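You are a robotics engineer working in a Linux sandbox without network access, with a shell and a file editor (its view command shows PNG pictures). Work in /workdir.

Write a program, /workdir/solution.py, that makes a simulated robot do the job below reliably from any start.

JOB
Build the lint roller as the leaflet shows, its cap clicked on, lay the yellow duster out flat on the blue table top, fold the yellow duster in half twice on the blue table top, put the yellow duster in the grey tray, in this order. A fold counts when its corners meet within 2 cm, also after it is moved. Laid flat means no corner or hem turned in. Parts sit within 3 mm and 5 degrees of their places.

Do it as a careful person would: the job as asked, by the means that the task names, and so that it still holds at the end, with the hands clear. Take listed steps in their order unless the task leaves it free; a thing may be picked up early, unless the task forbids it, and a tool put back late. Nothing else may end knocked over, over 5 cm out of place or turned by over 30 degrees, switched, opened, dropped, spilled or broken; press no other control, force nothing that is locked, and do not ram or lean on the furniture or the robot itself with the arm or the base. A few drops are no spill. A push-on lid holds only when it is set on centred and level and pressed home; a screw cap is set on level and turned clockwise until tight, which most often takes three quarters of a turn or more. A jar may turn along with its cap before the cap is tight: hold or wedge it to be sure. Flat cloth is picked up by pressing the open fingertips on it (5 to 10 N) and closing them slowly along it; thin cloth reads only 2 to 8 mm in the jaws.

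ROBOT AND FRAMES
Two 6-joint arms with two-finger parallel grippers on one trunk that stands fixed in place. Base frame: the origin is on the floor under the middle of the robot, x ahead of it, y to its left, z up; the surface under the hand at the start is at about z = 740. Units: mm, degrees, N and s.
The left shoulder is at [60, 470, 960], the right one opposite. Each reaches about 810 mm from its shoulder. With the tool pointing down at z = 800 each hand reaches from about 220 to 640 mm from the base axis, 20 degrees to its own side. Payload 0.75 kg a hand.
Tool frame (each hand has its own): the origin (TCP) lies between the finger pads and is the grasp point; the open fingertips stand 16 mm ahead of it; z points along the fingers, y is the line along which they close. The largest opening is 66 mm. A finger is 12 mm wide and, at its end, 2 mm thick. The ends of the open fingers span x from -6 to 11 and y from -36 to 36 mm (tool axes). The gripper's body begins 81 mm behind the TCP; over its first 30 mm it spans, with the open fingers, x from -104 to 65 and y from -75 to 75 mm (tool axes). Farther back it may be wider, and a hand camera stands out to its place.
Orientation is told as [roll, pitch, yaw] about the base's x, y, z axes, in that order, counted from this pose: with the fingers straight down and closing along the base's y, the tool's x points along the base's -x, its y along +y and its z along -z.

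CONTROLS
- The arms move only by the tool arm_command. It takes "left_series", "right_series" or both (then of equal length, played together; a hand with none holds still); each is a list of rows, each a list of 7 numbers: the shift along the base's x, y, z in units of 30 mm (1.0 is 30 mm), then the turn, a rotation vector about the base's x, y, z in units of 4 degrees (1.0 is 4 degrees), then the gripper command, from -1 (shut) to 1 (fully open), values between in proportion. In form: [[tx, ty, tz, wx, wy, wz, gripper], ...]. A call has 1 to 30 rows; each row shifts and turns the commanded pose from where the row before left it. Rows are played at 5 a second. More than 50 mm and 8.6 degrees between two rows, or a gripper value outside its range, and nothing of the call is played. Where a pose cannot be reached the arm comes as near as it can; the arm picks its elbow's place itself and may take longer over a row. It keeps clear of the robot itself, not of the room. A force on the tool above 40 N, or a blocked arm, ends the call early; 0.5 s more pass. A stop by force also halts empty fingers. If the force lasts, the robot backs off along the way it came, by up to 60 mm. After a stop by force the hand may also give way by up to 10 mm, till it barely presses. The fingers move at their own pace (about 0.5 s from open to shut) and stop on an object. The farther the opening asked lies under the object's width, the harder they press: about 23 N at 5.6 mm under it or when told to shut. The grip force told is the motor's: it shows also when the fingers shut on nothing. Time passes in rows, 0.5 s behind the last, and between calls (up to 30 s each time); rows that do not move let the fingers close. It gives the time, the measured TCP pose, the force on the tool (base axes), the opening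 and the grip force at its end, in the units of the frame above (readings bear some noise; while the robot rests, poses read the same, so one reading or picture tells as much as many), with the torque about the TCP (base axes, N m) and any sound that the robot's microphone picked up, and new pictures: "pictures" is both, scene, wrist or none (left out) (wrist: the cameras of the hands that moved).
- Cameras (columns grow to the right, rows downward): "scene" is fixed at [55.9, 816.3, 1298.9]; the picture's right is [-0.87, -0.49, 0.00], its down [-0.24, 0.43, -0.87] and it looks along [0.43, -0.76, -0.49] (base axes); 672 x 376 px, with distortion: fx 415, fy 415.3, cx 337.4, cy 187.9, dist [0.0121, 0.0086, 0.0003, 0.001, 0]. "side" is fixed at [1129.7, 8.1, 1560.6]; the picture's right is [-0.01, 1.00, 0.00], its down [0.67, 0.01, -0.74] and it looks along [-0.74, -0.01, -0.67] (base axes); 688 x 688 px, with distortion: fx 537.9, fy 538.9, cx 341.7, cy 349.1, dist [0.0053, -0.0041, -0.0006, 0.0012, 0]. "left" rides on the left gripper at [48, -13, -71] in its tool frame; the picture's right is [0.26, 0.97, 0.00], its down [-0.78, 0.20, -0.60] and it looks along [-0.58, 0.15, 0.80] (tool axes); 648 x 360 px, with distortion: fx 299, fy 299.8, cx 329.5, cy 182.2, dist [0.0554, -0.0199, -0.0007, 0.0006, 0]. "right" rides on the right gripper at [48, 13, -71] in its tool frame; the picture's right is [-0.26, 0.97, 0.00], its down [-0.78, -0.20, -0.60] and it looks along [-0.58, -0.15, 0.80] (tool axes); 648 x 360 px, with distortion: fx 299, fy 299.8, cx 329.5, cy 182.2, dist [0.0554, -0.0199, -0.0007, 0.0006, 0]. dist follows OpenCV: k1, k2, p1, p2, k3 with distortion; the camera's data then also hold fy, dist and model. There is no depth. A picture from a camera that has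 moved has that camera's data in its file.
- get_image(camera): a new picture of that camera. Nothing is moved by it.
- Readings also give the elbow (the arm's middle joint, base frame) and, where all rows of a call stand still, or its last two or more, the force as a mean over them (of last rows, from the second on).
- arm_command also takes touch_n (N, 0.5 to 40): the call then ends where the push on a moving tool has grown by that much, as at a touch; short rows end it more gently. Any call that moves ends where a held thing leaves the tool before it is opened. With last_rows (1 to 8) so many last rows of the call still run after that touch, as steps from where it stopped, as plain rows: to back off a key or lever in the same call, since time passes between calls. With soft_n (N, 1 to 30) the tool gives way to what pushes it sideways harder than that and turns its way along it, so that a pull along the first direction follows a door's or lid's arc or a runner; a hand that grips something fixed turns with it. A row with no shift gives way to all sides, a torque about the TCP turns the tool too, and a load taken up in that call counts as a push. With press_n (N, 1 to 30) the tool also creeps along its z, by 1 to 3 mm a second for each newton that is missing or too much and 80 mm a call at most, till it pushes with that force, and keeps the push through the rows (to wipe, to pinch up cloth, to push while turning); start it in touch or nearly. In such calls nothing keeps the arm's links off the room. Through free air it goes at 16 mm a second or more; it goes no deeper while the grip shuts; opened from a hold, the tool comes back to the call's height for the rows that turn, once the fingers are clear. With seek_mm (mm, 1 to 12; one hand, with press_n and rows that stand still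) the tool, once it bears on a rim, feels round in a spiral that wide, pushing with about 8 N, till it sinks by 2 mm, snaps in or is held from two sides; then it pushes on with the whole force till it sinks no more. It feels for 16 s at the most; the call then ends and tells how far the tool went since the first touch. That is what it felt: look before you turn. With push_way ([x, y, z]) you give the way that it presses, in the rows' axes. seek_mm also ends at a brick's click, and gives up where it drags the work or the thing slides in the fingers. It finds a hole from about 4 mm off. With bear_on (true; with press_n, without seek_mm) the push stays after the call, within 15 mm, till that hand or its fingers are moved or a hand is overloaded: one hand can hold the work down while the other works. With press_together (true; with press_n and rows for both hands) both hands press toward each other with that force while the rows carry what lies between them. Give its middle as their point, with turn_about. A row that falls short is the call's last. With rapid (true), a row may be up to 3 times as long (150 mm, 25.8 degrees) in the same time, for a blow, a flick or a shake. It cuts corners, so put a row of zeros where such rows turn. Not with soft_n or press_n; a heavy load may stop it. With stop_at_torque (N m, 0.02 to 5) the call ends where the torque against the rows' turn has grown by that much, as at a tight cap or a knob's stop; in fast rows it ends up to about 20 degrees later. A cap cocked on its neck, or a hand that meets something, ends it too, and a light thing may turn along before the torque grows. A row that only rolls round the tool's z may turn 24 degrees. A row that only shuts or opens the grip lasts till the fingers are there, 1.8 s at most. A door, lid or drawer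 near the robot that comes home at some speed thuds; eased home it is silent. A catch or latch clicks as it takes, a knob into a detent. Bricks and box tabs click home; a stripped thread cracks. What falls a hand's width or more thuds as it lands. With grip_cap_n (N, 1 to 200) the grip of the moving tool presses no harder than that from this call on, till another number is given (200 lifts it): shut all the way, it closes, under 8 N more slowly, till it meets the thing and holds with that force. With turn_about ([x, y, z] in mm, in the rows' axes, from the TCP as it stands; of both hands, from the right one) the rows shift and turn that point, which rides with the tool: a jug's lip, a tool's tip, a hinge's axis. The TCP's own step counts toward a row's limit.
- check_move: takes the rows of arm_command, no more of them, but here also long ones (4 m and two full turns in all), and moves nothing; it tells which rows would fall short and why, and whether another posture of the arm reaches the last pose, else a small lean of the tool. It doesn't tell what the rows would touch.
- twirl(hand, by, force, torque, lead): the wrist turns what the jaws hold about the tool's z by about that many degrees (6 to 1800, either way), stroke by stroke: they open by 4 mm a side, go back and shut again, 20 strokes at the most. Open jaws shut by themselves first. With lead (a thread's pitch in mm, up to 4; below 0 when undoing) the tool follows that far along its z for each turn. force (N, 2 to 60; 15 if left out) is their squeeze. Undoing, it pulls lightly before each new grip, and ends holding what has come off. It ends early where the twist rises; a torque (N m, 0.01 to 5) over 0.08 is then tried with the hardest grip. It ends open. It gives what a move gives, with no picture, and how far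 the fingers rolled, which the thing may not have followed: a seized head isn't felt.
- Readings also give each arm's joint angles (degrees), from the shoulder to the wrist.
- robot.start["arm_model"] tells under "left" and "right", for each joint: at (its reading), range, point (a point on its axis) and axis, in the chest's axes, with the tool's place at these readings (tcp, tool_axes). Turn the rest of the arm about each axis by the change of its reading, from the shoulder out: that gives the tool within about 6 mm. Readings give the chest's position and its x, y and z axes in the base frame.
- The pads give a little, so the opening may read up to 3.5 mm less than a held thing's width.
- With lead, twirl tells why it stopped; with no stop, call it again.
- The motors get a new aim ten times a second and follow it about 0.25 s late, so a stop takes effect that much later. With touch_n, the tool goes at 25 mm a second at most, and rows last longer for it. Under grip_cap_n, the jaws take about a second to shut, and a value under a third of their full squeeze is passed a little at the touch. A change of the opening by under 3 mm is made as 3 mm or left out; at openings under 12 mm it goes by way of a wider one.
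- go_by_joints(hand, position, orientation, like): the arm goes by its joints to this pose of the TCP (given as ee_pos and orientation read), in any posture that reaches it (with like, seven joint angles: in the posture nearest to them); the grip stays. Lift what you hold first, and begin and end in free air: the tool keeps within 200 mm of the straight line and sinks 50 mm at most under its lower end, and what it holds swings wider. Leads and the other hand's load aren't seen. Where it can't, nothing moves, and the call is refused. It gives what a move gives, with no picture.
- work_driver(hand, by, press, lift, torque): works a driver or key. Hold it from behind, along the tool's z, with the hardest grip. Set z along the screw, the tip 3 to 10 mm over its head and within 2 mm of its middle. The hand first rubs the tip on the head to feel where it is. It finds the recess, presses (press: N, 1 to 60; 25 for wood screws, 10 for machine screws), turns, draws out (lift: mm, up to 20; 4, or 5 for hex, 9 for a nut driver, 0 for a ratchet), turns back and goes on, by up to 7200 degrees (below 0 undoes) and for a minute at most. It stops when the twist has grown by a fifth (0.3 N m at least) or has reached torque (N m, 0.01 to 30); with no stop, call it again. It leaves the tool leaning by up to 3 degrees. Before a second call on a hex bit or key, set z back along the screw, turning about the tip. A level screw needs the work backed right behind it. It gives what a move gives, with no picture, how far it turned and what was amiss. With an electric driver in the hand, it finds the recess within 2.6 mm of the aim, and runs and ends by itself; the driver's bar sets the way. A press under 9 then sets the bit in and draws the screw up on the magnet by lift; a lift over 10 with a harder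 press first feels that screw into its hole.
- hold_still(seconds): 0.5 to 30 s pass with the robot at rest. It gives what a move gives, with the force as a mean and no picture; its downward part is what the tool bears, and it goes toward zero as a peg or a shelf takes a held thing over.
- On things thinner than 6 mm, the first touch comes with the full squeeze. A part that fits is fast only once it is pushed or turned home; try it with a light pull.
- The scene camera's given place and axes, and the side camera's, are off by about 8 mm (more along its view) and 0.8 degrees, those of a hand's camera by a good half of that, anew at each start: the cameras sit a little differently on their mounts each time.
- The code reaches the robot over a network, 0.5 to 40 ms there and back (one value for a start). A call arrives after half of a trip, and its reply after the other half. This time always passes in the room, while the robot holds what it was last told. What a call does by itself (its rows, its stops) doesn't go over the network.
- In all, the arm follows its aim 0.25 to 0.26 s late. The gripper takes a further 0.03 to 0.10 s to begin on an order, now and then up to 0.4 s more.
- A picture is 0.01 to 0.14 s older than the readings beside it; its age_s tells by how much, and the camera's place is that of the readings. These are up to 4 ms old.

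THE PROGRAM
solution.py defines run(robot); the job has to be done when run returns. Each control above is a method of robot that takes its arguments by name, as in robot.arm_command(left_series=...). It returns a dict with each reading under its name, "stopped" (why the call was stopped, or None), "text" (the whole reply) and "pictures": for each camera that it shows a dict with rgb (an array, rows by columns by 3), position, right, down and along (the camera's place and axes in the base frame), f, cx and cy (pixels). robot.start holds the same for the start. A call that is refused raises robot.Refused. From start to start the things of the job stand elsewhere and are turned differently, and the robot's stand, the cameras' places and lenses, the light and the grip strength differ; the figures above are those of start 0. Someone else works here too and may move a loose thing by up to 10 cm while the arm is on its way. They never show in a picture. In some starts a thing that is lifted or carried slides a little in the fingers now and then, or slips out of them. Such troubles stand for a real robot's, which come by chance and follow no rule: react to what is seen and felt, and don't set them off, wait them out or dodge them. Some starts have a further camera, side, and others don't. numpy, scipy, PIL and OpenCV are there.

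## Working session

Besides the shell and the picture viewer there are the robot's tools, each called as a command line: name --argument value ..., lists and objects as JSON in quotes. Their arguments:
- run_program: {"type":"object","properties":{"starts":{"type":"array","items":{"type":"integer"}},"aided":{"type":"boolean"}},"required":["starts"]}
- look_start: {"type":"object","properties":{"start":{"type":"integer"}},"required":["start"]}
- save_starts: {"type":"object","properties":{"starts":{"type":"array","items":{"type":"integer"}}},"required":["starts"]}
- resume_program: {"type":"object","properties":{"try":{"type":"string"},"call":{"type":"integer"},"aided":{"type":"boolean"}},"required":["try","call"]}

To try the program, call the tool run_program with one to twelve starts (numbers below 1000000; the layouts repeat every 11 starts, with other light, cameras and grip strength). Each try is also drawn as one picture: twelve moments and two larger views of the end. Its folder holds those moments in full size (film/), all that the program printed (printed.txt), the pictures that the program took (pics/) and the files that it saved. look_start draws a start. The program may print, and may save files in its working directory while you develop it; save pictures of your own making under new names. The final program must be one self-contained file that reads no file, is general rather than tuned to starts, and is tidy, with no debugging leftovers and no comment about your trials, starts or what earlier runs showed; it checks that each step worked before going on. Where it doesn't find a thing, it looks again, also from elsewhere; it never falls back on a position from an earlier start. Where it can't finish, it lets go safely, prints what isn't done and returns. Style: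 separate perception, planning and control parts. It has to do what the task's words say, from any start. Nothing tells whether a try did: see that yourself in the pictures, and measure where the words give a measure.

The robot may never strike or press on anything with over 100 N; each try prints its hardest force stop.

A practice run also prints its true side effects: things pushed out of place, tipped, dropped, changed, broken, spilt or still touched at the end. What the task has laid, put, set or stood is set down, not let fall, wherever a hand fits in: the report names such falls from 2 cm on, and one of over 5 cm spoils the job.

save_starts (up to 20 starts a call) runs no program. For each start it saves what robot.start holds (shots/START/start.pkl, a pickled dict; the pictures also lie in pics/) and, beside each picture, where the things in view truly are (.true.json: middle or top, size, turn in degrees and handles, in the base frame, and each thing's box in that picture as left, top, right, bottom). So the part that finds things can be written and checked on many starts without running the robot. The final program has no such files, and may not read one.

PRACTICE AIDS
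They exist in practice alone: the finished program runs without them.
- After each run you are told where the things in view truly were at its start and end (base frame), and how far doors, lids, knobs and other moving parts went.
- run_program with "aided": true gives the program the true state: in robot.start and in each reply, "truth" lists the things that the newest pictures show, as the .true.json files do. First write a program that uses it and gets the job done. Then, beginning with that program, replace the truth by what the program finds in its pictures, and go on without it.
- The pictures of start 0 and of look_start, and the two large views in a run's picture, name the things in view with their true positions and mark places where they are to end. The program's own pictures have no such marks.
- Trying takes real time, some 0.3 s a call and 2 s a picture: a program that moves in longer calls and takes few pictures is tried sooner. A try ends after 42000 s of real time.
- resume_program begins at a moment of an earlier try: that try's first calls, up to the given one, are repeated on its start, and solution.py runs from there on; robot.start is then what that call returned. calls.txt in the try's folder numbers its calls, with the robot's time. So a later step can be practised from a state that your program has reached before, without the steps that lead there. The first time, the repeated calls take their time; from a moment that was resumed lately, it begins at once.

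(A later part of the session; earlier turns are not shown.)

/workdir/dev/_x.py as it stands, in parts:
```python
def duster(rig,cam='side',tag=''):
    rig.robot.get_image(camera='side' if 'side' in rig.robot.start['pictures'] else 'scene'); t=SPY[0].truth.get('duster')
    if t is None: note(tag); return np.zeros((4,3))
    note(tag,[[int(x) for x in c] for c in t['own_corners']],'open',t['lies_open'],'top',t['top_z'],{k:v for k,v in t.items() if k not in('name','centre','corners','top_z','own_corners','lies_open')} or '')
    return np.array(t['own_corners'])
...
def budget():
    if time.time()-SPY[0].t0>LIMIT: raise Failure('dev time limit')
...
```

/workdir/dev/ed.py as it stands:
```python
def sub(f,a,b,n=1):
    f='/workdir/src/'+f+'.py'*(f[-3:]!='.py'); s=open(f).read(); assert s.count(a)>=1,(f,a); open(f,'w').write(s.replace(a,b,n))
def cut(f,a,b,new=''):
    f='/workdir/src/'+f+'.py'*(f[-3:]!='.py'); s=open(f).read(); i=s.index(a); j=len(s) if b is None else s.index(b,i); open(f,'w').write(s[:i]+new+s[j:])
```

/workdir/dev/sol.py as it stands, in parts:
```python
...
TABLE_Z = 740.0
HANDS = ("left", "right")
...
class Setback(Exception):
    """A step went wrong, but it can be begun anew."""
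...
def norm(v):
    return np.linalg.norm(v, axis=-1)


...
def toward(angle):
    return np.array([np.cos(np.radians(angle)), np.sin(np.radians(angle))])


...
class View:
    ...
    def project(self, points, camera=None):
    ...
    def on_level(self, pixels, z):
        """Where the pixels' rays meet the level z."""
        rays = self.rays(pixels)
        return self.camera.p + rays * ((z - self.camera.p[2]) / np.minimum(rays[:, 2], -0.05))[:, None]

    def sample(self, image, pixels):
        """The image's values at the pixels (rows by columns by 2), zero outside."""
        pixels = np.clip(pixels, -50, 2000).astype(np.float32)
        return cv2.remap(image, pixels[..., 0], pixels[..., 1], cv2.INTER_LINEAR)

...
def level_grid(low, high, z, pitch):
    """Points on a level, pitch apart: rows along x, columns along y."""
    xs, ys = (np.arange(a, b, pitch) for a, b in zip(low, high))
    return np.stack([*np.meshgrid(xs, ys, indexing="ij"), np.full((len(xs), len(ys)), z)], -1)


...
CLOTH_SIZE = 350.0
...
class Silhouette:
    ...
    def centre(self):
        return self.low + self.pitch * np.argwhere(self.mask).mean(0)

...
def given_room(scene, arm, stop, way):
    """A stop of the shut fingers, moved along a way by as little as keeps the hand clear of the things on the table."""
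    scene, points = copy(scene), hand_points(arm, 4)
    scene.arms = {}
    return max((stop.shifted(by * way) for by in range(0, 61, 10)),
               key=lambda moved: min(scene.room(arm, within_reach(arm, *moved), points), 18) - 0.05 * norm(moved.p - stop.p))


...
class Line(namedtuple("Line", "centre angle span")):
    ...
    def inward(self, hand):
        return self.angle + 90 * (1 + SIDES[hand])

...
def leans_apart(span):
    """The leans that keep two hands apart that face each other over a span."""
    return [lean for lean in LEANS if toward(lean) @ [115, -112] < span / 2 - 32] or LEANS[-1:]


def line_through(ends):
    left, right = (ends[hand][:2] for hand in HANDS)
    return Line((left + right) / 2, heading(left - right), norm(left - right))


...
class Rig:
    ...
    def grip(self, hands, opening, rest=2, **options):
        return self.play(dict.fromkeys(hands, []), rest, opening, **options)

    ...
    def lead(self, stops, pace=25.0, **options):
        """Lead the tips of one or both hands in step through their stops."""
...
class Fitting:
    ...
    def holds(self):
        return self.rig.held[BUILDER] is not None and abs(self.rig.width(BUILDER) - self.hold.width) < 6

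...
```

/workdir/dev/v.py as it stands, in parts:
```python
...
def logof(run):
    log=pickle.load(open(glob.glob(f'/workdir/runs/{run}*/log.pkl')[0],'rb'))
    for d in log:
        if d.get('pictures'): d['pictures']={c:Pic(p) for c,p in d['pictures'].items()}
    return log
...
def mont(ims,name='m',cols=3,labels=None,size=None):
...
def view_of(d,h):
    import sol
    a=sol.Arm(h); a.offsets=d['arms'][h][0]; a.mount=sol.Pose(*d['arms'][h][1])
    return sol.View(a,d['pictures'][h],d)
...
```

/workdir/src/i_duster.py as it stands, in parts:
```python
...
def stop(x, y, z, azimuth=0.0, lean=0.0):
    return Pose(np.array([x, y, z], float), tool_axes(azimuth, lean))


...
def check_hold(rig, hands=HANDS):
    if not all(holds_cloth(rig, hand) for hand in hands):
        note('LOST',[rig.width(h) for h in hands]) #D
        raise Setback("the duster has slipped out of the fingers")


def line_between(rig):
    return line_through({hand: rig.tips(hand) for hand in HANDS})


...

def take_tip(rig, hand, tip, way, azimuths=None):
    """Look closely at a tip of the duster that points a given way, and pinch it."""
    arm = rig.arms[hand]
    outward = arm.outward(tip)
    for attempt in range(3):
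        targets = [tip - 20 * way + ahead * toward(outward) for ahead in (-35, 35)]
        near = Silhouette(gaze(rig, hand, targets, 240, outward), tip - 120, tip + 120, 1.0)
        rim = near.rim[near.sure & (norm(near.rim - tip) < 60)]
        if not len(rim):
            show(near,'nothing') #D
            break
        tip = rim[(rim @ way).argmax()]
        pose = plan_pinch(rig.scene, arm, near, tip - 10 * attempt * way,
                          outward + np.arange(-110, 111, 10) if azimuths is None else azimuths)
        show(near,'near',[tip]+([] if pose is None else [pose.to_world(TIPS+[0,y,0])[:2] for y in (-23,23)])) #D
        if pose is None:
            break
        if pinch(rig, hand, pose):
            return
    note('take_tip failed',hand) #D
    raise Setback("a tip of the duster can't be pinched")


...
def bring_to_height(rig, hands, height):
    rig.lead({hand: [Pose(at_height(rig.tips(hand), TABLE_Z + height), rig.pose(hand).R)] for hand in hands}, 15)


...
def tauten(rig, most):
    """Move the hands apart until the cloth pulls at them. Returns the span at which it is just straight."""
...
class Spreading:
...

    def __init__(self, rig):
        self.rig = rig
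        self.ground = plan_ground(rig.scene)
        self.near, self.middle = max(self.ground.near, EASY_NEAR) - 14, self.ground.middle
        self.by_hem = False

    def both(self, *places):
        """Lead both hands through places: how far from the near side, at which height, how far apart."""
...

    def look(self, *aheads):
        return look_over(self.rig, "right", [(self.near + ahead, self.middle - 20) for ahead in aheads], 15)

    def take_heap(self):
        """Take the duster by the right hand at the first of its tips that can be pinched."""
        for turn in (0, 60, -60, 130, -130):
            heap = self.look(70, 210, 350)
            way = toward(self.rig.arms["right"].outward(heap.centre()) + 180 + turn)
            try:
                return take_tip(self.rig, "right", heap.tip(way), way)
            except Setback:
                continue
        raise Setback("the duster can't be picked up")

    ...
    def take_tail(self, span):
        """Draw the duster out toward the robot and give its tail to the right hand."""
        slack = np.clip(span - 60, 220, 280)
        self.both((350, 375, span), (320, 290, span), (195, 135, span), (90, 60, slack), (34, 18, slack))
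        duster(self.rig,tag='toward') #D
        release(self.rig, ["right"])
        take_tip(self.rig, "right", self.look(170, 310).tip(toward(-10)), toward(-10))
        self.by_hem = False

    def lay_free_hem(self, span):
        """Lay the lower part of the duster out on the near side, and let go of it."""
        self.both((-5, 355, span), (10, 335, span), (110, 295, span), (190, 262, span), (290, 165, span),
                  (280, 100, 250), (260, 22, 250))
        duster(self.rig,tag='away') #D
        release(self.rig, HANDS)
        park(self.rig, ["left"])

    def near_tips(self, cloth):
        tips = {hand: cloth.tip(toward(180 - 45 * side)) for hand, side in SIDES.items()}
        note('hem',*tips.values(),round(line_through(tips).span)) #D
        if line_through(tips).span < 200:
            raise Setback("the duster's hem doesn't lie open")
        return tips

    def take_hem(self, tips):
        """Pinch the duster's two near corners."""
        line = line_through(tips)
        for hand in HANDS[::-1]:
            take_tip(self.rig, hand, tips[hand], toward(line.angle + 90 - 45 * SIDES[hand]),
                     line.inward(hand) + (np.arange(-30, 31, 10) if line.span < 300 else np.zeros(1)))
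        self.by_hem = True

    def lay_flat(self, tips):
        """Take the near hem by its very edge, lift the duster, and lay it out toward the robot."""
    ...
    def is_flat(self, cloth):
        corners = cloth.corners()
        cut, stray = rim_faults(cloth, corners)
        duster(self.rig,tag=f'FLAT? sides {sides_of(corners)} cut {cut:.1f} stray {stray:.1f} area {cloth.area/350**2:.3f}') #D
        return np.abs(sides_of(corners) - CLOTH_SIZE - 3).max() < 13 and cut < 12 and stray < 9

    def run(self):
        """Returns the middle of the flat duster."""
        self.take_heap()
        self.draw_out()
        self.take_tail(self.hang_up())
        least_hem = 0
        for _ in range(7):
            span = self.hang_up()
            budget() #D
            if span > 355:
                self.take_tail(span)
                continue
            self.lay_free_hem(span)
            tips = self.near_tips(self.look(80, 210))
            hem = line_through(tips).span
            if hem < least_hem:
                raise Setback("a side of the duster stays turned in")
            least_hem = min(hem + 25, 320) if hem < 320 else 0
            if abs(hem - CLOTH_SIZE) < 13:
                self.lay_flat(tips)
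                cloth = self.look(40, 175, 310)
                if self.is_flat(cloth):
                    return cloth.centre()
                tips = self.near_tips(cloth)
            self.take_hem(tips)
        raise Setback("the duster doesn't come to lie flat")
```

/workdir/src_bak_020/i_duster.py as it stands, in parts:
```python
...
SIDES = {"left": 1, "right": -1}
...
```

View /workdir/view/m.png

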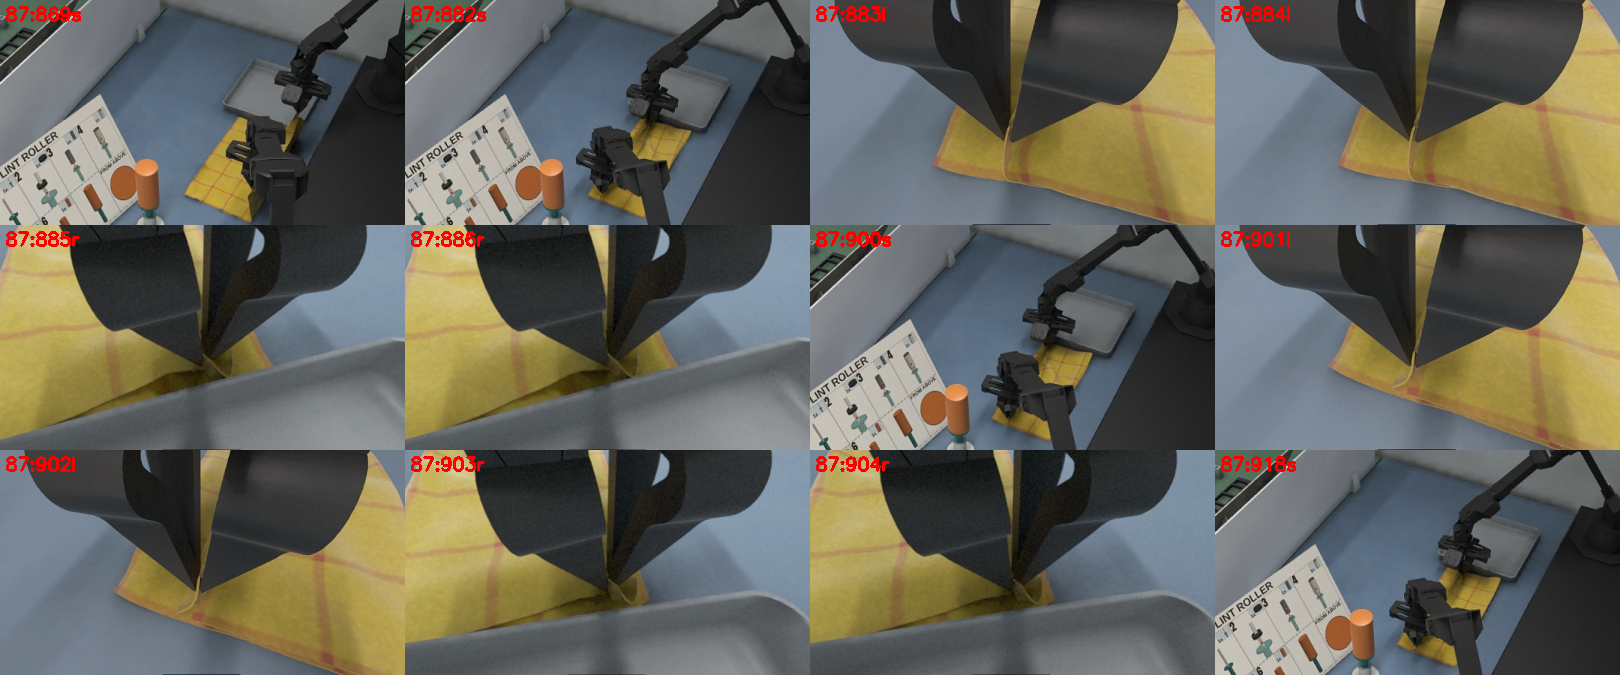

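```bash
cd /workdir && cat dev/v.py; sed -n '/^class View/,/^def /p' src/b_vision.py | head -110
```

```text
import pickle,cv2,numpy as np,glob,sys
class Pic(dict):
    def __getitem__(s,k):
        v=dict.__getitem__(s,k)
        return cv2.imdecode(v,1) if k=='rgb' and np.ndim(v)<3 else v
def logof(run):
    log=pickle.load(open(glob.glob(f'/workdir/runs/{run}*/log.pkl')[0],'rb'))
    for d in log:
        if d.get('pictures'): d['pictures']={c:Pic(p) for c,p in d['pictures'].items()}
    return log
def pics(log,cam=None):
    return [(i,c,p) for i,d in enumerate(log) for c,p in d.get('pictures',{}).items() if cam is None or c==cam or (isinstance(cam,tuple) and c in cam)]
def mont(ims,name='m',cols=3,labels=None,size=None):
    ims=[np.ascontiguousarray(i).copy() for i in ims]
    if size is None: size=(ims[0].shape[1],ims[0].shape[0])
    ims=[cv2.resize(i,size,interpolation=cv2.INTER_AREA if i.shape[1]>size[0] else cv2.INTER_CUBIC) for i in ims]
    ims=[np.dstack([i]*3) if i.ndim==2 else i for i in ims]
    if labels is not None:
        for i,l in zip(ims,labels): cv2.putText(i,str(l),(5,20),0,0.6,(255,0,0),2)
    while len(ims)%cols: ims.append(np.zeros_like(ims[0]))
    m=np.vstack([np.hstack(ims[i:i+cols]) for i in range(0,len(ims),cols)])
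    cv2.imwrite(f'/workdir/view/{name}.png',m[...,::-1])
def view_of(d,h):
    import sol
    a=sol.Arm(h); a.offsets=d['arms'][h][0]; a.mount=sol.Pose(*d['arms'][h][1])
    return sol.View(a,d['pictures'][h],d)
def draw(v,bodies,scale=3,crop=None,others=(),flats=False):
    import sol
    im=cv2.resize(v.rgb,None,fx=scale,fy=scale,interpolation=cv2.INTER_CUBIC)
    im=(255*(im/255.)**0.7).astype(np.uint8)
    for b,c in zip(bodies,[(255,0,0),(0,255,0),(0,0,255),(255,255,0),(255,0,255)]):
        p,_=sol.outline(v,b,others,flats)
        for u in v.project(b.pose.to_world(p)): cv2.circle(im,tuple(int(x) for x in (u+.5)*scale),1,c,-1)
    im=im[::-1,::-1]
    if crop: im=im[crop[1]*scale:crop[3]*scale,crop[0]*scale:crop[2]*scale]
    return im
def ck(path):
    import sol
    st=pickle.load(open('/workdir/runs/'+path,'rb'))
    f=lambda x:(sol.Body(x[1],sol.Pose(*x[2])) if x[0]=='B' else sol.Pose(*x[1])) if isinstance(x,tuple) else x
    st['held']={h:f(b) for h,b in st['held'].items()}; st['bodies']={h:f(b) for h,b in st['bodies'].items()}; st['leaflet']=f(st['leaflet']); st['tray']=f(st['tray'])
    return st
np.set_printoptions(suppress=True,linewidth=200,precision=1)
def scatter(x,y,c,xr,yr,size=(760,170),step=None):
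    im=np.full((size[1],size[0],3),255,np.uint8)
    f=lambda a,b:(int((a-xr[0])/(xr[1]-xr[0])*size[0]),int((yr[1]-b)/(yr[1]-yr[0])*size[1]))
    if step:
        for g in np.arange(np.ceil(yr[0]/step)*step,yr[1],step): cv2.line(im,f(xr[0],g),f(xr[1],g),(215,215,215)); cv2.putText(im,f'{g:.1f}',f(xr[0],g),0,.35,(0,0,0))
    for a,b,k in zip(x,y,c): cv2.circle(im,f(a,b),2,{'r':(255,0,0),'b':(0,0,255),'k':(0,0,0),'g':(0,160,0)}[k],-1)
    im[0]=0; im[:,0]=0
    return im
def film(runs,cams=('side',),after=32,cols=4,size=(380,320),crop=(130,250,510,570),sel=None):
    ims=[];lab=[]
    for r in runs:
        log=logof(r); P=[(log[i]['n'],c,p) for i,c,p in pics(log,cams) if log[i]['n']>after]
        if sel is not None: P=[P[k] for k in sel if -len(P)<=k<len(P)]
        for n,c,p in P:
            im=np.asarray(p['rgb'])
            if c=='side': im=im[crop[1]:crop[3],crop[0]:crop[2]]
            elif c!='scene': im=im[::-1,::-1]
            ims.append(cv2.resize(im,size,interpolation=cv2.INTER_AREA)); lab.append(f'{r.split("start")[-1]}:{n}{c[0]}')
        while len(runs)>1 and len(ims)%cols: ims.append(np.zeros_like(ims[0])); lab.append('')
    mont(ims,cols=cols,labels=lab)
def sils(run,cols=5,size=(300,300),sel=None):
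    fs=sorted(glob.glob(f'/workdir/runs/{run}/sil_*.png'),key=lambda f:int(f.split('sil_')[1].split('_')[0]))
    if sel is not None: fs=[f for f in fs if sel(int(f.split('sil_')[1].split('_')[0]),f)]
    return [cv2.resize(cv2.imread(f)[...,::-1],size,interpolation=cv2.INTER_AREA) for f in fs],[run.split('start')[-1]+':'+f.split('sil_')[1][:-4] for f in fs]
def side(run,ns=None,size=(300,300),after=33):
    log=logof(run); P=[(log[i]['n'],p) for i,c,p in pics(log,'side') if (log[i]['n'] in ns if ns else log[i]['n']>after)]
    return [cv2.resize(np.asarray(p['rgb'])[80:560,100:580],size,interpolation=cv2.INTER_AREA) for n,p in P],[f'{run.split("start")[-1]}:{n}' for n,p in P]
def cat(*parts,cols=5,name='m'): mont(sum((p[0] for p in parts),[]),name,cols,sum((p[1] for p in parts),[]))
def wrist(run,ns=None,size=(300,230),tag=None,crop=(150,40,490,300)):
    log=logof(run); P=[(log[i]['n'],c,p) for i,c,p in pics(log,('left','right')) if (log[i]['n'] in ns if ns else tag in log[i]['tag'])]
    return [cv2.resize(np.asarray(p['rgb'])[::-1,::-1][crop[1]:crop[3],crop[0]:crop[2]],size,interpolation=cv2.INTER_AREA) for n,c,p in P],[f'{run.split("start")[-1]}:{n}{c[0]}' for n,c,p in P]
import re
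def sil_at(run,pat,size=(300,300),kind='over'):
    ns=[(int(re.match(r'\[(\d+)',l).group(1)),l) for l in open(f'/workdir/runs/{run}/out.txt') if re.search(pat,l) and l[0]=='[']
    fs={int(f.split('sil_')[1].split('_')[0]):f for f in glob.glob(f'/workdir/runs/{run}/sil_*.png')}
    ims=[];lab=[]
    for n,l in ns:
        k=max(x for x in fs if x<=n); ims.append(cv2.resize(cv2.imread(fs[k])[...,::-1],size,interpolation=cv2.INTER_AREA)); lab.append(f'{run.split("start")[-1]}:{n} '+' '.join(l.split()[-2:])[:9]*('hem' in pat))
    return ims,lab
class View:
    """A picture of a hand's camera, with the arm's readings at that moment."""

    def __init__(self, arm, picture, reply):
        self.arm = arm
        self.q, self.told = arm.reading(reply)
        self.opening = reply[arm.hand + "_grip_width"]
        self.play = np.zeros(6)
        self.rgb = np.asarray(picture["rgb"])
        self.smooth = cv2.GaussianBlur(self.rgb.astype(np.float32), (0, 0), 0.6)
        self.matrix = np.array([[picture["f"], 0, picture["cx"]],
                                [0, picture.get("fy", picture["f"]), picture["cy"]], [0, 0, 1.0]])
        self.distortion = np.array(picture.get("dist", np.zeros(5)), float)
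        self.crispness = crispness(self.smooth)
        self.refresh()

    def refresh(self):
        """Take the arm's newest calibration over."""
        self.tool = self.arm.corrected(self.q, self.told, self.play)
        self.camera = self.tool @ self.arm.mount
        self.free = np.zeros(self.rgb.shape[:2], bool)
        self.free[4:-3, 3:-3] = True
        self.mask_fingers(self.tool, self.opening)

    def mask(self, blocks):
        """Leave out the pixels that convex blocks cover."""
        mask = np.zeros(self.free.shape, np.uint8)
        for block in blocks:
            ahead = block[self.camera.to_local(block)[:, 2] > 5]
            if len(ahead) >= 3:
                corners = np.clip(self.project(ahead), -4e3, 4e3)
                cv2.fillConvexPoly(mask, cv2.convexHull(corners.astype(np.int32)), 1)
        self.free &= cv2.dilate(mask, np.ones((7, 7), np.uint8)) == 0

    def mask_fingers(self, tool, opening):
        self.mask([tool.to_world(block) for block in finger_blocks(opening)])

    def project(self, points, camera=None):
        local = (camera or self.camera).to_local(points)
        depth = np.maximum(local[..., 2], 1e-2)
        x, y = local[..., 0] / depth, local[..., 1] / depth
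        k1, k2, p1, p2, k3 = self.distortion
        r2 = np.minimum(x * x + y * y, 1.8)
        gain = 1 + r2 * (k1 + r2 * (k2 + r2 * k3))
        xy = np.clip(x * y, -1, 1)
        u = x * gain + 2 * p1 * xy + p2 * (r2 + 2 * np.minimum(x * x, 2))
        v = y * gain + 2 * p2 * xy + p1 * (r2 + 2 * np.minimum(y * y, 2))
        return np.stack([u, v], -1) * np.diag(self.matrix)[:2] + self.matrix[:2, 2]

    def rays(self, pixels):
        flat = cv2.undistortPoints(np.asarray(pixels, float).reshape(-1, 1, 2), self.matrix, self.distortion)
        return unit(np.column_stack([flat.reshape(-1, 2), np.ones(len(flat))]) @ self.camera.R.T)

    def on_level(self, pixels, z):
        """Where the pixels' rays meet the level z."""
        rays = self.rays(pixels)
        return self.camera.p + rays * ((z - self.camera.p[2]) / np.minimum(rays[:, 2], -0.05))[:, None]

    def sample(self, image, pixels):
        """The image's values at the pixels (rows by columns by 2), zero outside."""
        pixels = np.clip(pixels, -50, 2000).astype(np.float32)
        return cv2.remap(image, pixels[..., 0], pixels[..., 1], cv2.INTER_LINEAR)

    def shows(self, pixels):
        column, row = np.clip(np.round(pixels), 0, np.array(self.free.shape[::-1]) - 1).astype(int).T
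        return self.free[row, column].T

    @property
    def colours(self):
        """How well each pixel fits each of the colours of the job, from 0 to 1."""
        if not hasattr(self, "_colours"):
            red, green, blue = np.moveaxis(np.log(self.smooth + 8), 2, 0)
            light, cool = (red + green + blue) / 3, blue - red
            table = self.free & (cool > 0.15) & (blue > green + 0.05) & (light > 3.9)
            if table.sum() > 2000:
                # Under a blue cast, grey things look bluish too, but less so than the table.
                table &= cool > np.percentile(cool[table], 88) - 0.16
                light, cool = light - np.median(light[table]), cool - np.median(cool[table])
            else:
                light, cool = light - 4.85, cool - 0.4
            plain = soft(np.abs(red - green), 0.3, 0.2) * soft(np.abs(blue - green), 0.4, 0.25)
            self._colours = {
                "table": soft(cool, -0.28, -0.16) * soft(blue - green, 0.0, 0.06) * soft(light, -0.95, -0.7),
                "dark": soft(light, -0.24, -0.48),
                "grey": plain * soft(cool, -0.08, -0.2) * soft(light, -0.5, -0.25),
                "white": plain * soft(cool, -0.15, -0.28) * soft(light, -0.05, 0.2),
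                "teal": soft(green - red, 0.35, 0.55) * soft(blue - green, 0.2, 0.08),
                "orange": soft(red - green, 0.22, 0.34) * soft(green - blue, 0.2, 0.35) * soft(light, -1.1, -0.7),
                "yellow": soft(red + green - 2 * blue, 0.35, 0.85) * soft(light, -2.0, -1.6),
                "lit": soft(light, -0.75, -0.55),
            }
        return self._colours

    def edges(self, pixels, normals, reach, plain):
        """The best edge along each normal: its pixel, and its strength from 0 to 1.

        Where plain is set, the surface behind the normal is even, so the first edge from there counts most.
        """
        steps = np.arange(-reach - 1, reach + 1.01, 0.5)
        line = pixels[:, None] + steps[None, :, None] * normals[:, None]
        along = (normals[:, ::-1] * [-1, 1])[:, None]
        profile = sum(self.sample(self.smooth, line + k * along) for k in (-1, 0, 1)) / 3
        slope = norm(profile[:, 2:] - profile[:, :-2])
        before, here, after = slope[:, :-2], slope[:, 1:-1], slope[:, 2:]
        merit = np.sqrt(here) * (here >= before) * (here >= after) * np.exp(-0.78 * (steps[2:-2] / reach) ** 2)
        passed = np.maximum.accumulate(np.pad(slope, ((0, 0), (4, 0)))[:, :merit.shape[1]], 1)
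        best = np.arange(len(pixels)), (merit / (1 + plain[:, None] * (passed / 15) ** 2)).argmax(1)
        a, b, c = before[best], here[best], after[best]
        offset = steps[2:-2][best[1]] + 0.5 * np.clip(0.5 * (a - c) / np.minimum(a - 2 * b + c, -1e-6), -1, 1)
        return pixels + offset[:, None] * normals, soft(b / self.crispness, 4, 16) * (merit[best] > 0)
```

```bash
cd /workdir && cat > dev/stacks.py <<'E'
import sys,glob,re; sys.path.insert(0,'/workdir/dev')
from v import *
import sol
ims=[];lab=[]
for d in sorted(sum((glob.glob('/workdir/runs/'+p) for p in sys.argv[1].split(',')),[])):
    log=logof(d.split('/')[-1]); txt=open(d+'/out.txt').read(); byn={x['n']:x for x in log}
    for m in re.finditer(r'\[(\d+)\][^\n]*(=FOLD1|=FOLD2|=END) (\[\[.*?\]\])',txt):
        n=int(m[1]); c=np.array(eval(m[3]),float)
        views=[view_of(byn[k],'right') for k in range(n,n+8) if k in byn and 'right' in byn[k].get('pictures',{}) and 'gaze' in byn[k]['tag']]
        if m[2]!='=FOLD1': views=views[:1]
        groups=[c] if m[2]!='=FOLD1' else [c[np.argsort(c[:,1])[k:k+2]] for k in (2,0)]
        for g in groups:
            mid=g[g[:,2].argmin(),:2]; grid=sol.level_grid(mid-65,mid+65,g[:,2].min()+3,0.5)
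            if not views: continue
            v=max(views,key=lambda v:v.sample(v.free.astype(np.float32),v.project(grid)).sum())
            im=cv2.remap(v.rgb,*np.moveaxis(v.project(grid).astype(np.float32),2,0),cv2.INTER_CUBIC)
            for p in g:
                q=v.on_level(v.project(p),grid[0,0,2])[0,:2]; cv2.circle(im,tuple(int(x) for x in ((q-mid+65)*2)[::-1]),2,(0,0,255),-1)
            ims.append(im[::-1,::-1]); lab.append(f"{d[-2:]}{m[2]} {np.max(sol.norm(g[:,None,:2]-g[None,:,:2])):.0f}")
mont(ims,cols=int(sys.argv[2]) if len(sys.argv)>2 else 4,labels=lab,size=(300,300))
E
python3 dev/stacks.py '113_*,107_*' 4
```

```text
(no output)
```

View /workdir/view/m.png

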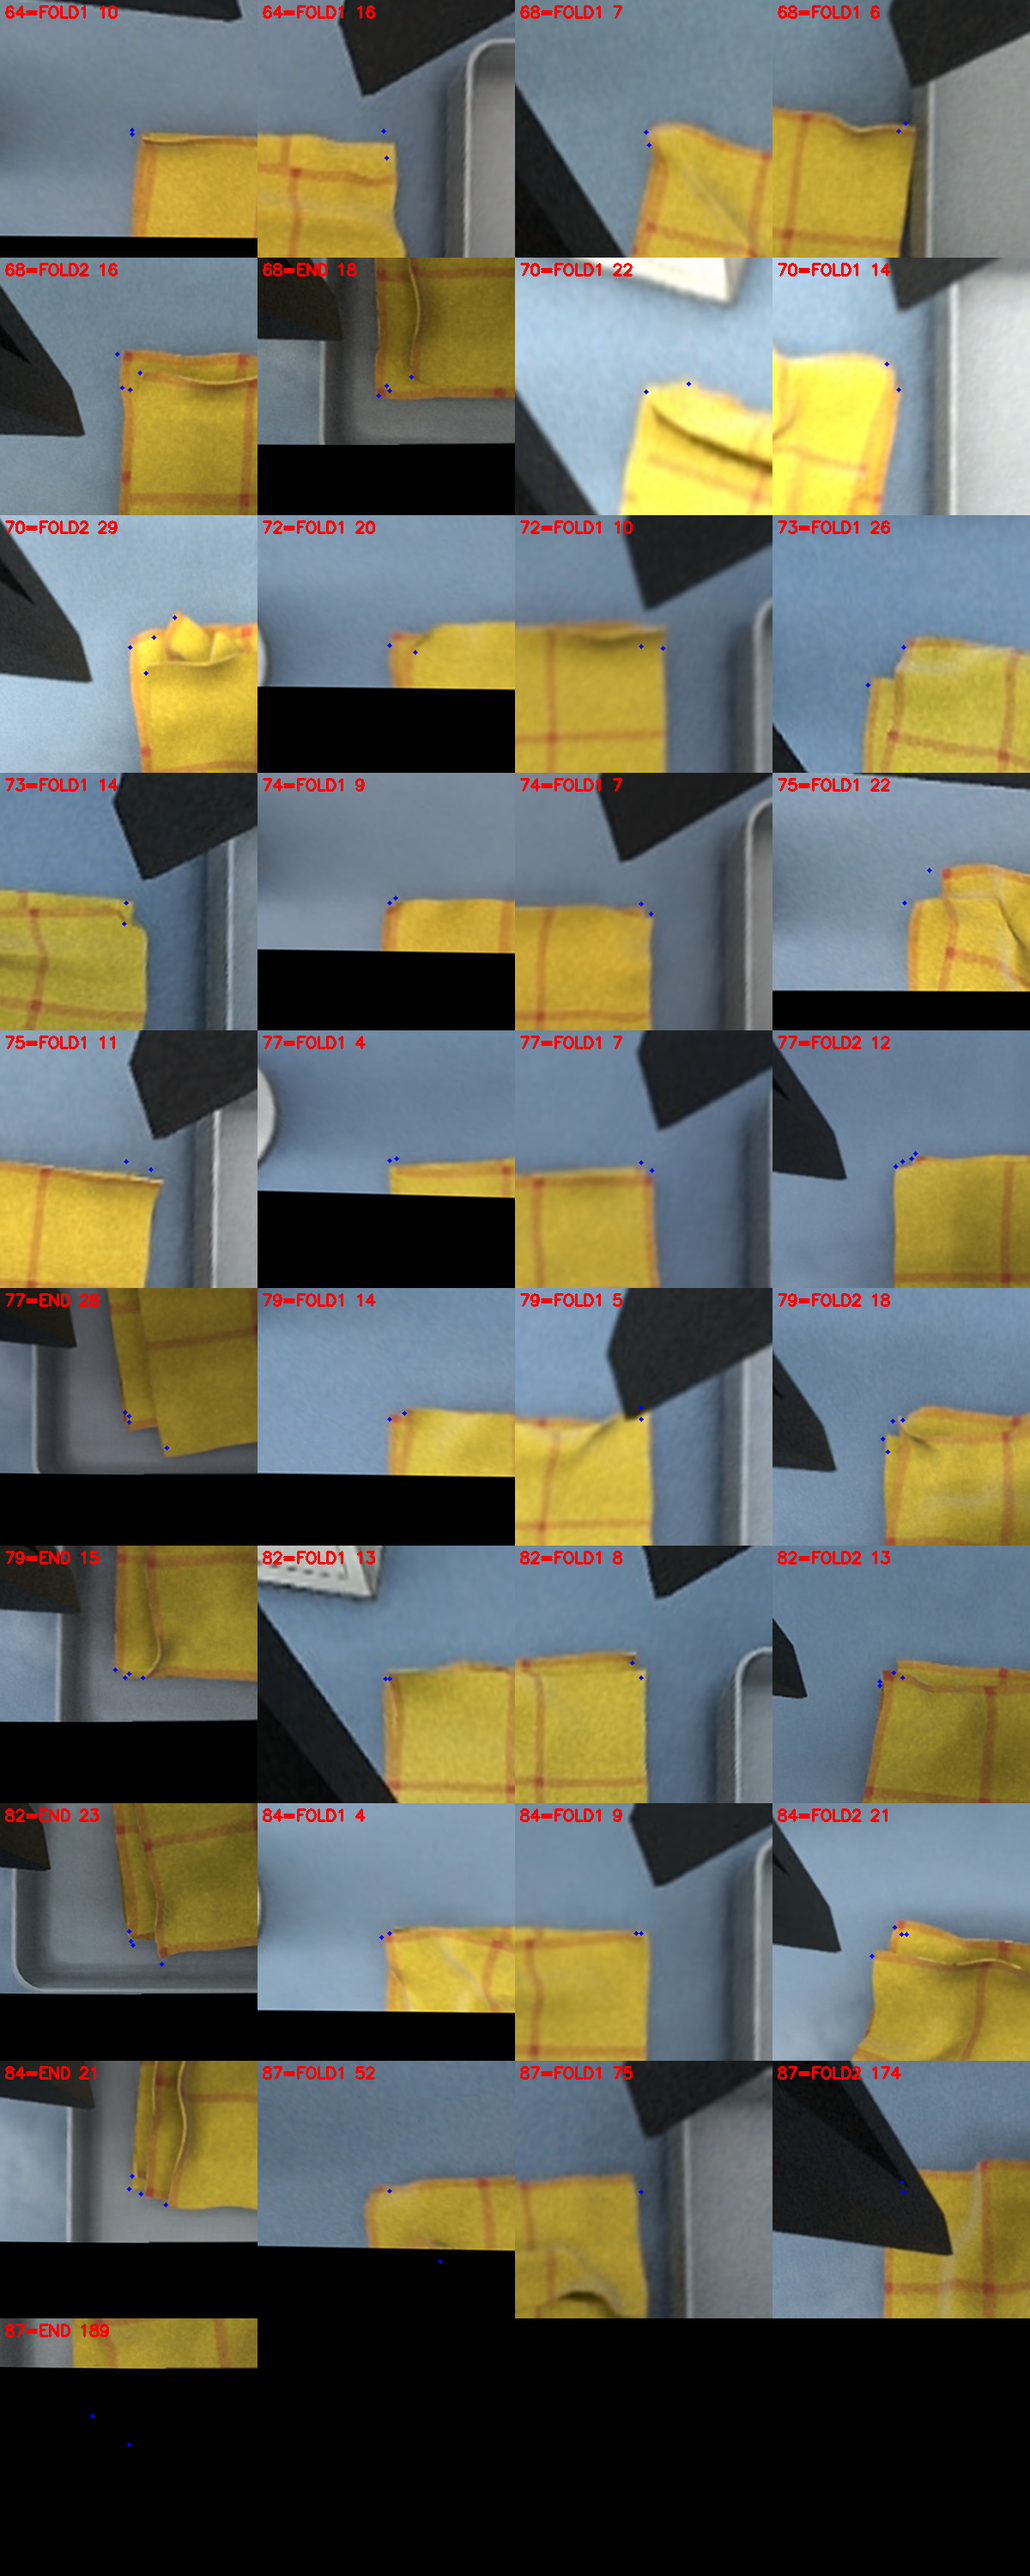

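```bash
cd /workdir && cat dev/ed.py && python3 - <<'E'
import sys; sys.path.insert(0,'dev')
from ed import *
sub('i_duster','''def take_tip(rig, hand, tip, way, azimuths=None):
    """Look closely at a tip of the duster that points a given way, and pinch it."""''','''def take_tip(rig, hand, tip, way, azimuths=None, reach=60):
    """Look closely for a tip of the duster that points a given way, within some reach of a place, and pinch it."""''')
sub('i_duster','(norm(near.rim - tip) < 60)]','(norm(near.rim - tip) < reach)]')
cut('i_duster','        self.by_hem = False\n\n    def both','    def look(self','''        self.azimuths = self.BY_TIPS

    def both(self, *places, tilt=0):
        """Lead both hands through places: how far from the near side, at which height, how far apart."""
        def stop_for(hand, x, z, span):
            across, rise = span * toward(tilt)
            return stop(self.near + x, self.middle + SIDES[hand] * across / 2, TABLE_Z + z + (0.35 - SIDES[hand] / 2) * rise,
                        self.azimuths[hand], leans_apart(span)[0] if self.azimuths == self.BY_HEM else 0)

        places = np.vstack([places[:1]] + [np.linspace(a, b, 4)[1:] for a, b in zip(places, places[1:])])
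        stops = {hand: [stop_for(hand, *place) for place in places] for hand in HANDS}
        stops["left"] = [given_room(self.rig.scene, self.rig.arms["left"], place, np.array([0, -1, 0]))
                         for place in stops["left"]]
        self.rig.lead(stops)
        check_hold(self.rig)

    def hang_up(self):
        """Lift the duster clear of the table and straighten it between the hands. Returns their span."""
        span = np.clip(line_between(self.rig).span - 15, 210, 290 if self.azimuths == self.BY_HEM else 230)
        bring_to_height(self.rig, HANDS, 140)
        self.both((150, 280, span), (150, 390, span))
        span=tauten(self.rig, 375); duster(self.rig,tag=f'taut {span:.0f}'); return span #D
        return tauten(self.rig, 375)

''')
sub('i_duster','''    """

    def __init__(self, rig):
        self.rig = rig
        self.ground''','''    """

    # The hands' azimuths under each grip. The second one untwists the corner that the left hand holds.
    BY_TIPS = {"left": -25, "right": 25}
    BY_CORNERS = {"left": -135, "right": 25}
    BY_HEM = {"left": -90, "right": 90}

    def __init__(self, rig):
        self.rig = rig
        self.ground''')
sub('i_duster','''toward(-10)), toward(-10))
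        self.by_hem = False''','''toward(-10)), toward(-10))
        self.azimuths = self.BY_CORNERS''')
s=open('src/i_duster.py').read().replace('self.by_hem = True','self.azimuths = self.BY_HEM'); open('src/i_duster.py','w').write(s)
sub('i_duster','''            try:
                return take_tip(self.rig, "right", heap.tip(way), way)''','''            tip, reach = heap.tip(way), 60
            if heap.area > CLOTH_SIZE ** 2 / 3.5:
                # Hung up by a corner, an open duster would roll up into a rope.
                tip, reach = max(heap.rim[np.abs(norm(heap.rim - tip) - 115) < 5], key=way.dot), 15
            try:
                return take_tip(self.rig, "right", tip, way, reach=reach)''')
sub('i_duster','''        self.both((-5, 355, span), (10, 335, span), (110, 295, span), (190, 262, span), (290, 165, span),
                  (280, 100, 250), (260, 22, 250))
''','''        if self.azimuths == self.BY_CORNERS:
            # Tilted, the duster lets its turned-in sides fall open.
            self.both((150, 390, span - 8), tilt=32)
            self.rig.grip(HANDS, None, 3)
            self.both((150, 390, span))
        paired(self,span) #D
        # The hem is dragged for a while as it comes down, so that none of it gets turned under.
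        self.both((-5, 355, span), (5, 340, span), (280, 282, span), (340, 235, span), (360, 160, span),
                  (345, 100, 250), (330, 22, 250))
''')
cut('i_duster','        least_hem = 0\n','        raise Setback("the duster doesn\'t come to lie flat")','''        for _ in range(7):
            span = self.hang_up()
            budget() #D
            if span > 355:
                self.take_tail(span)
                continue
            self.lay_free_hem(span)
            tips = self.near_tips(self.look(130, 260))
            if abs(line_through(tips).span - CLOTH_SIZE) < 13:
                self.lay_flat(tips)
                cloth = self.look(40, 175, 310)
                if self.is_flat(cloth):
                    return cloth.centre()
                tips = self.near_tips(cloth)
            self.take_hem(tips)
''')
sub('i_duster','line_through(tips).span < 200:','not 315 < line_through(tips).span < 385:')
sub('i_duster','''toward(line.angle + 90 - 45 * SIDES[hand]),
                     line.inward(hand) + (np.arange(-30, 31, 10) if line.span < 300 else np.zeros(1)))''','''toward(line.angle + 90 - 45 * SIDES[hand]), np.array([line.inward(hand)]))''')
E
sed -n '/^class Spreading/,$p' src/i_duster.py | head -75; grep -ah " hem " runs/114*/out.txt | cut -c1-100 | head -30; cat dev/x_s6.py
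```

```text
def sub(f,a,b,n=1):
    f='/workdir/src/'+f+'.py'*(f[-3:]!='.py'); s=open(f).read(); assert s.count(a)>=1,(f,a); open(f,'w').write(s.replace(a,b,n))
def cut(f,a,b,new=''):
    f='/workdir/src/'+f+'.py'*(f[-3:]!='.py'); s=open(f).read(); i=s.index(a); j=len(s) if b is None else s.index(b,i); open(f,'w').write(s[:i]+new+s[j:])
class Spreading:
    """Brings the duster from a heap to lie flat.

    The tail of a cloth that was hung up and then drawn out along the table is one of its corners,
    and the hem across from one that is held straight hangs free. So each grip leads to a better one.
    """

    # The hands' azimuths under each grip. The second one untwists the corner that the left hand holds.
    BY_TIPS = {"left": -25, "right": 25}
    BY_CORNERS = {"left": -135, "right": 25}
    BY_HEM = {"left": -90, "right": 90}

    def __init__(self, rig):
        self.rig = rig
        self.ground = plan_ground(rig.scene)
        self.near, self.middle = max(self.ground.near, EASY_NEAR) - 14, self.ground.middle
        self.azimuths = self.BY_TIPS

    def both(self, *places, tilt=0):
        """Lead both hands through places: how far from the near side, at which height, how far apart."""
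        def stop_for(hand, x, z, span):
            across, rise = span * toward(tilt)
            return stop(self.near + x, self.middle + SIDES[hand] * across / 2, TABLE_Z + z + (0.35 - SIDES[hand] / 2) * rise,
                        self.azimuths[hand], leans_apart(span)[0] if self.azimuths == self.BY_HEM else 0)

        places = np.vstack([places[:1]] + [np.linspace(a, b, 4)[1:] for a, b in zip(places, places[1:])])
        stops = {hand: [stop_for(hand, *place) for place in places] for hand in HANDS}
        stops["left"] = [given_room(self.rig.scene, self.rig.arms["left"], place, np.array([0, -1, 0]))
                         for place in stops["left"]]
        self.rig.lead(stops)
        check_hold(self.rig)

    def hang_up(self):
        """Lift the duster clear of the table and straighten it between the hands. Returns their span."""
        span = np.clip(line_between(self.rig).span - 15, 210, 290 if self.azimuths == self.BY_HEM else 230)
        bring_to_height(self.rig, HANDS, 140)
        self.both((150, 280, span), (150, 390, span))
        span=tauten(self.rig, 375); duster(self.rig,tag=f'taut {span:.0f}'); return span #D
        return tauten(self.rig, 375)

    def look(self, *aheads):
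        return look_over(self.rig, "right", [(self.near + ahead, self.middle - 20) for ahead in aheads], 15)

    def take_heap(self):
        """Take the duster by the right hand at the first of its tips that can be pinched."""
        for turn in (0, 60, -60, 130, -130):
            heap = self.look(70, 210, 350)
            way = toward(self.rig.arms["right"].outward(heap.centre()) + 180 + turn)
            tip, reach = heap.tip(way), 60
            if heap.area > CLOTH_SIZE ** 2 / 3.5:
                # Hung up by a corner, an open duster would roll up into a rope.
                tip, reach = max(heap.rim[np.abs(norm(heap.rim - tip) - 115) < 5], key=way.dot), 15
            try:
                return take_tip(self.rig, "right", tip, way, reach=reach)
            except Setback:
                continue
        raise Setback("the duster can't be picked up")

    def draw_out(self):
        """Draw the duster out to the right by the right hand, and give its tail to the left hand."""
        rig, x, y = self.rig, self.near + 110, max(self.middle, -90)
        # A thick pleat holds several layers, and less of the duster hangs from it.
        for length in (270, 160, 60) if rig.width("right") < 4.8 else (190, 110, 40):
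            bring_to_height(rig, ["right"], 210)
            rig.lead({"right": [stop(x, y, 1130, 50), stop(x, y + 90, 1240, 55)]}, 35, rest=4)
            duster(rig,tag='hang') #D
            rig.lead({"right": [stop(x, y + 150, 1205, 55), stop(x, y + 60, 1060, 50), stop(x, y - 0.4 * length, 920, 45),
                                stop(x, y - length, 830, 45)]})
            duster(rig,tag=f'drawn {length}') #D
            check_hold(rig, ["right"])
            strip = look_over(rig, "left", [(x, y + 160), (x, y + 20)], -80)
            hold = rig.tips("right")[:2]
            tail = strip.rim[(norm(strip.rim - hold) * (strip.rim[:, 1] > hold[1])).argmax()]
            try:
                return take_tip(rig, "left", tail, unit(tail - hold))
[521] t=669 rt=1699 hem [350. 124.] [ 294. -216.] 345
[636] t=836 rt=2779 hem [458.  66.] [350. -94.] 193
Spreading the duster anew: the duster's hem doesn't lie open
[479] t=639 rt=1785 hem [330. 138.] [ 376. -212.] 353
[615] t=857 rt=3069 hem [468. 116.] [ 400. -184.] 308
[505] t=655 rt=1671 hem [366.  96.] [ 430. -236.] 338
[624] t=824 rt=2643 hem [344. 108.] [ 370. -236.] 345
[523] t=728 rt=1739 hem [276.  80.] [ 328. -268.] 352
[637] t=902 rt=2795 hem [382.  64.] [ 358. -180.] 245
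[477] t=630 rt=1659 hem [372. 130.] [ 338. -172.] 304
[586] t=791 rt=2588 hem [424. 138.] [ 356. -128.] 275
[602] t=857 rt=2982 hem [310. 140.] [ 288. -202.] 343
[511] t=697 rt=1974 hem [364.  -2.] [ 334. -126.] 128
Spreading the duster anew: the duster's hem doesn't lie open
[653] t=912 rt=3188 hem [408.  66.] [ 330. -158.] 237
[548] t=698 rt=1750 hem [456. -26.] [ 434. -322.] 297
[688] t=910 rt=2902 hem [306.  14.] [ 318. -332.] 346
[504] t=686 rt=1780 hem [312. -52.] [ 296. -242.] 191
Spreading the duster anew: the duster's hem doesn't lie open
[631] t=877 rt=2886 hem [464.  22.] [ 312. -246.] 308
[510] t=694 rt=1783 hem [468.  34.] [ 442. -278.] 313
[621] t=862 rt=2793 hem [322.  78.] [ 302. -270.] 349
[485] t=641 rt=1733 hem [320.  26.] [ 368. -248.] 278
[606] t=819 rt=2758 hem [432.  56.] [ 322. -124.] 211
[505] t=662 rt=1745 hem [300. 114.] [ 342. -218.] 335
[623] t=834 rt=2777 hem [298. 110.] [ 316. -236.] 346
def main(rig,spy):
    V=dict(ck='107_start73/ck_upright1',n=738,tests=[]); V.update(VARIANT)
    restore(rig,f'/workdir/runs/{V["ck"]}.pkl'); spy.n=V['n']; s=Spreading(rig); s.by_hem=True; span=V.get('span',312); note(s.ground,s.near)
    lead=rig.lead; P=[25]; rig.lead=lambda st,pace=None,**k: lead(st,pace or P[0],**k)
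    s.both((200,120,span),(150,280,span),(150,390,span))
    nearer=max(EASY_NEAR-s.ground.near,0)
    paths=dict(free=[(-5,355),(10,335),(110,295),(190,262),(290,165)],
      free2=[(30,350),(110,270),(190,255),(290,165)],
      flat=[(a-nearer,h) for a,h in((375,368),(385,336),(377,315),(335,275),(215,135))],
      flat2=[(a-nearer,h) for a,h in((400,355),(325,275),(205,135))])
    for name,dz,pace,span in V['tests']:
        P[0]=25; s.both((150,390,span)); rig.grip(HANDS,None,5); duster(rig,tag='hung'); P[0]=pace; t=rig.reply['time_s']
        if name=='swing':
            s.both((30,390,span))
            for _ in range(8): duster(rig,tag='swing'); time.sleep(0.15)
            continue
        s.both(*[(a,h+dz,span) for a,h in paths[name]]); duster(rig,tag=f'>> {name} {dz} {pace} {rig.reply["time_s"]-t:.1f}'); rig.robot.get_image(camera='scene')
```

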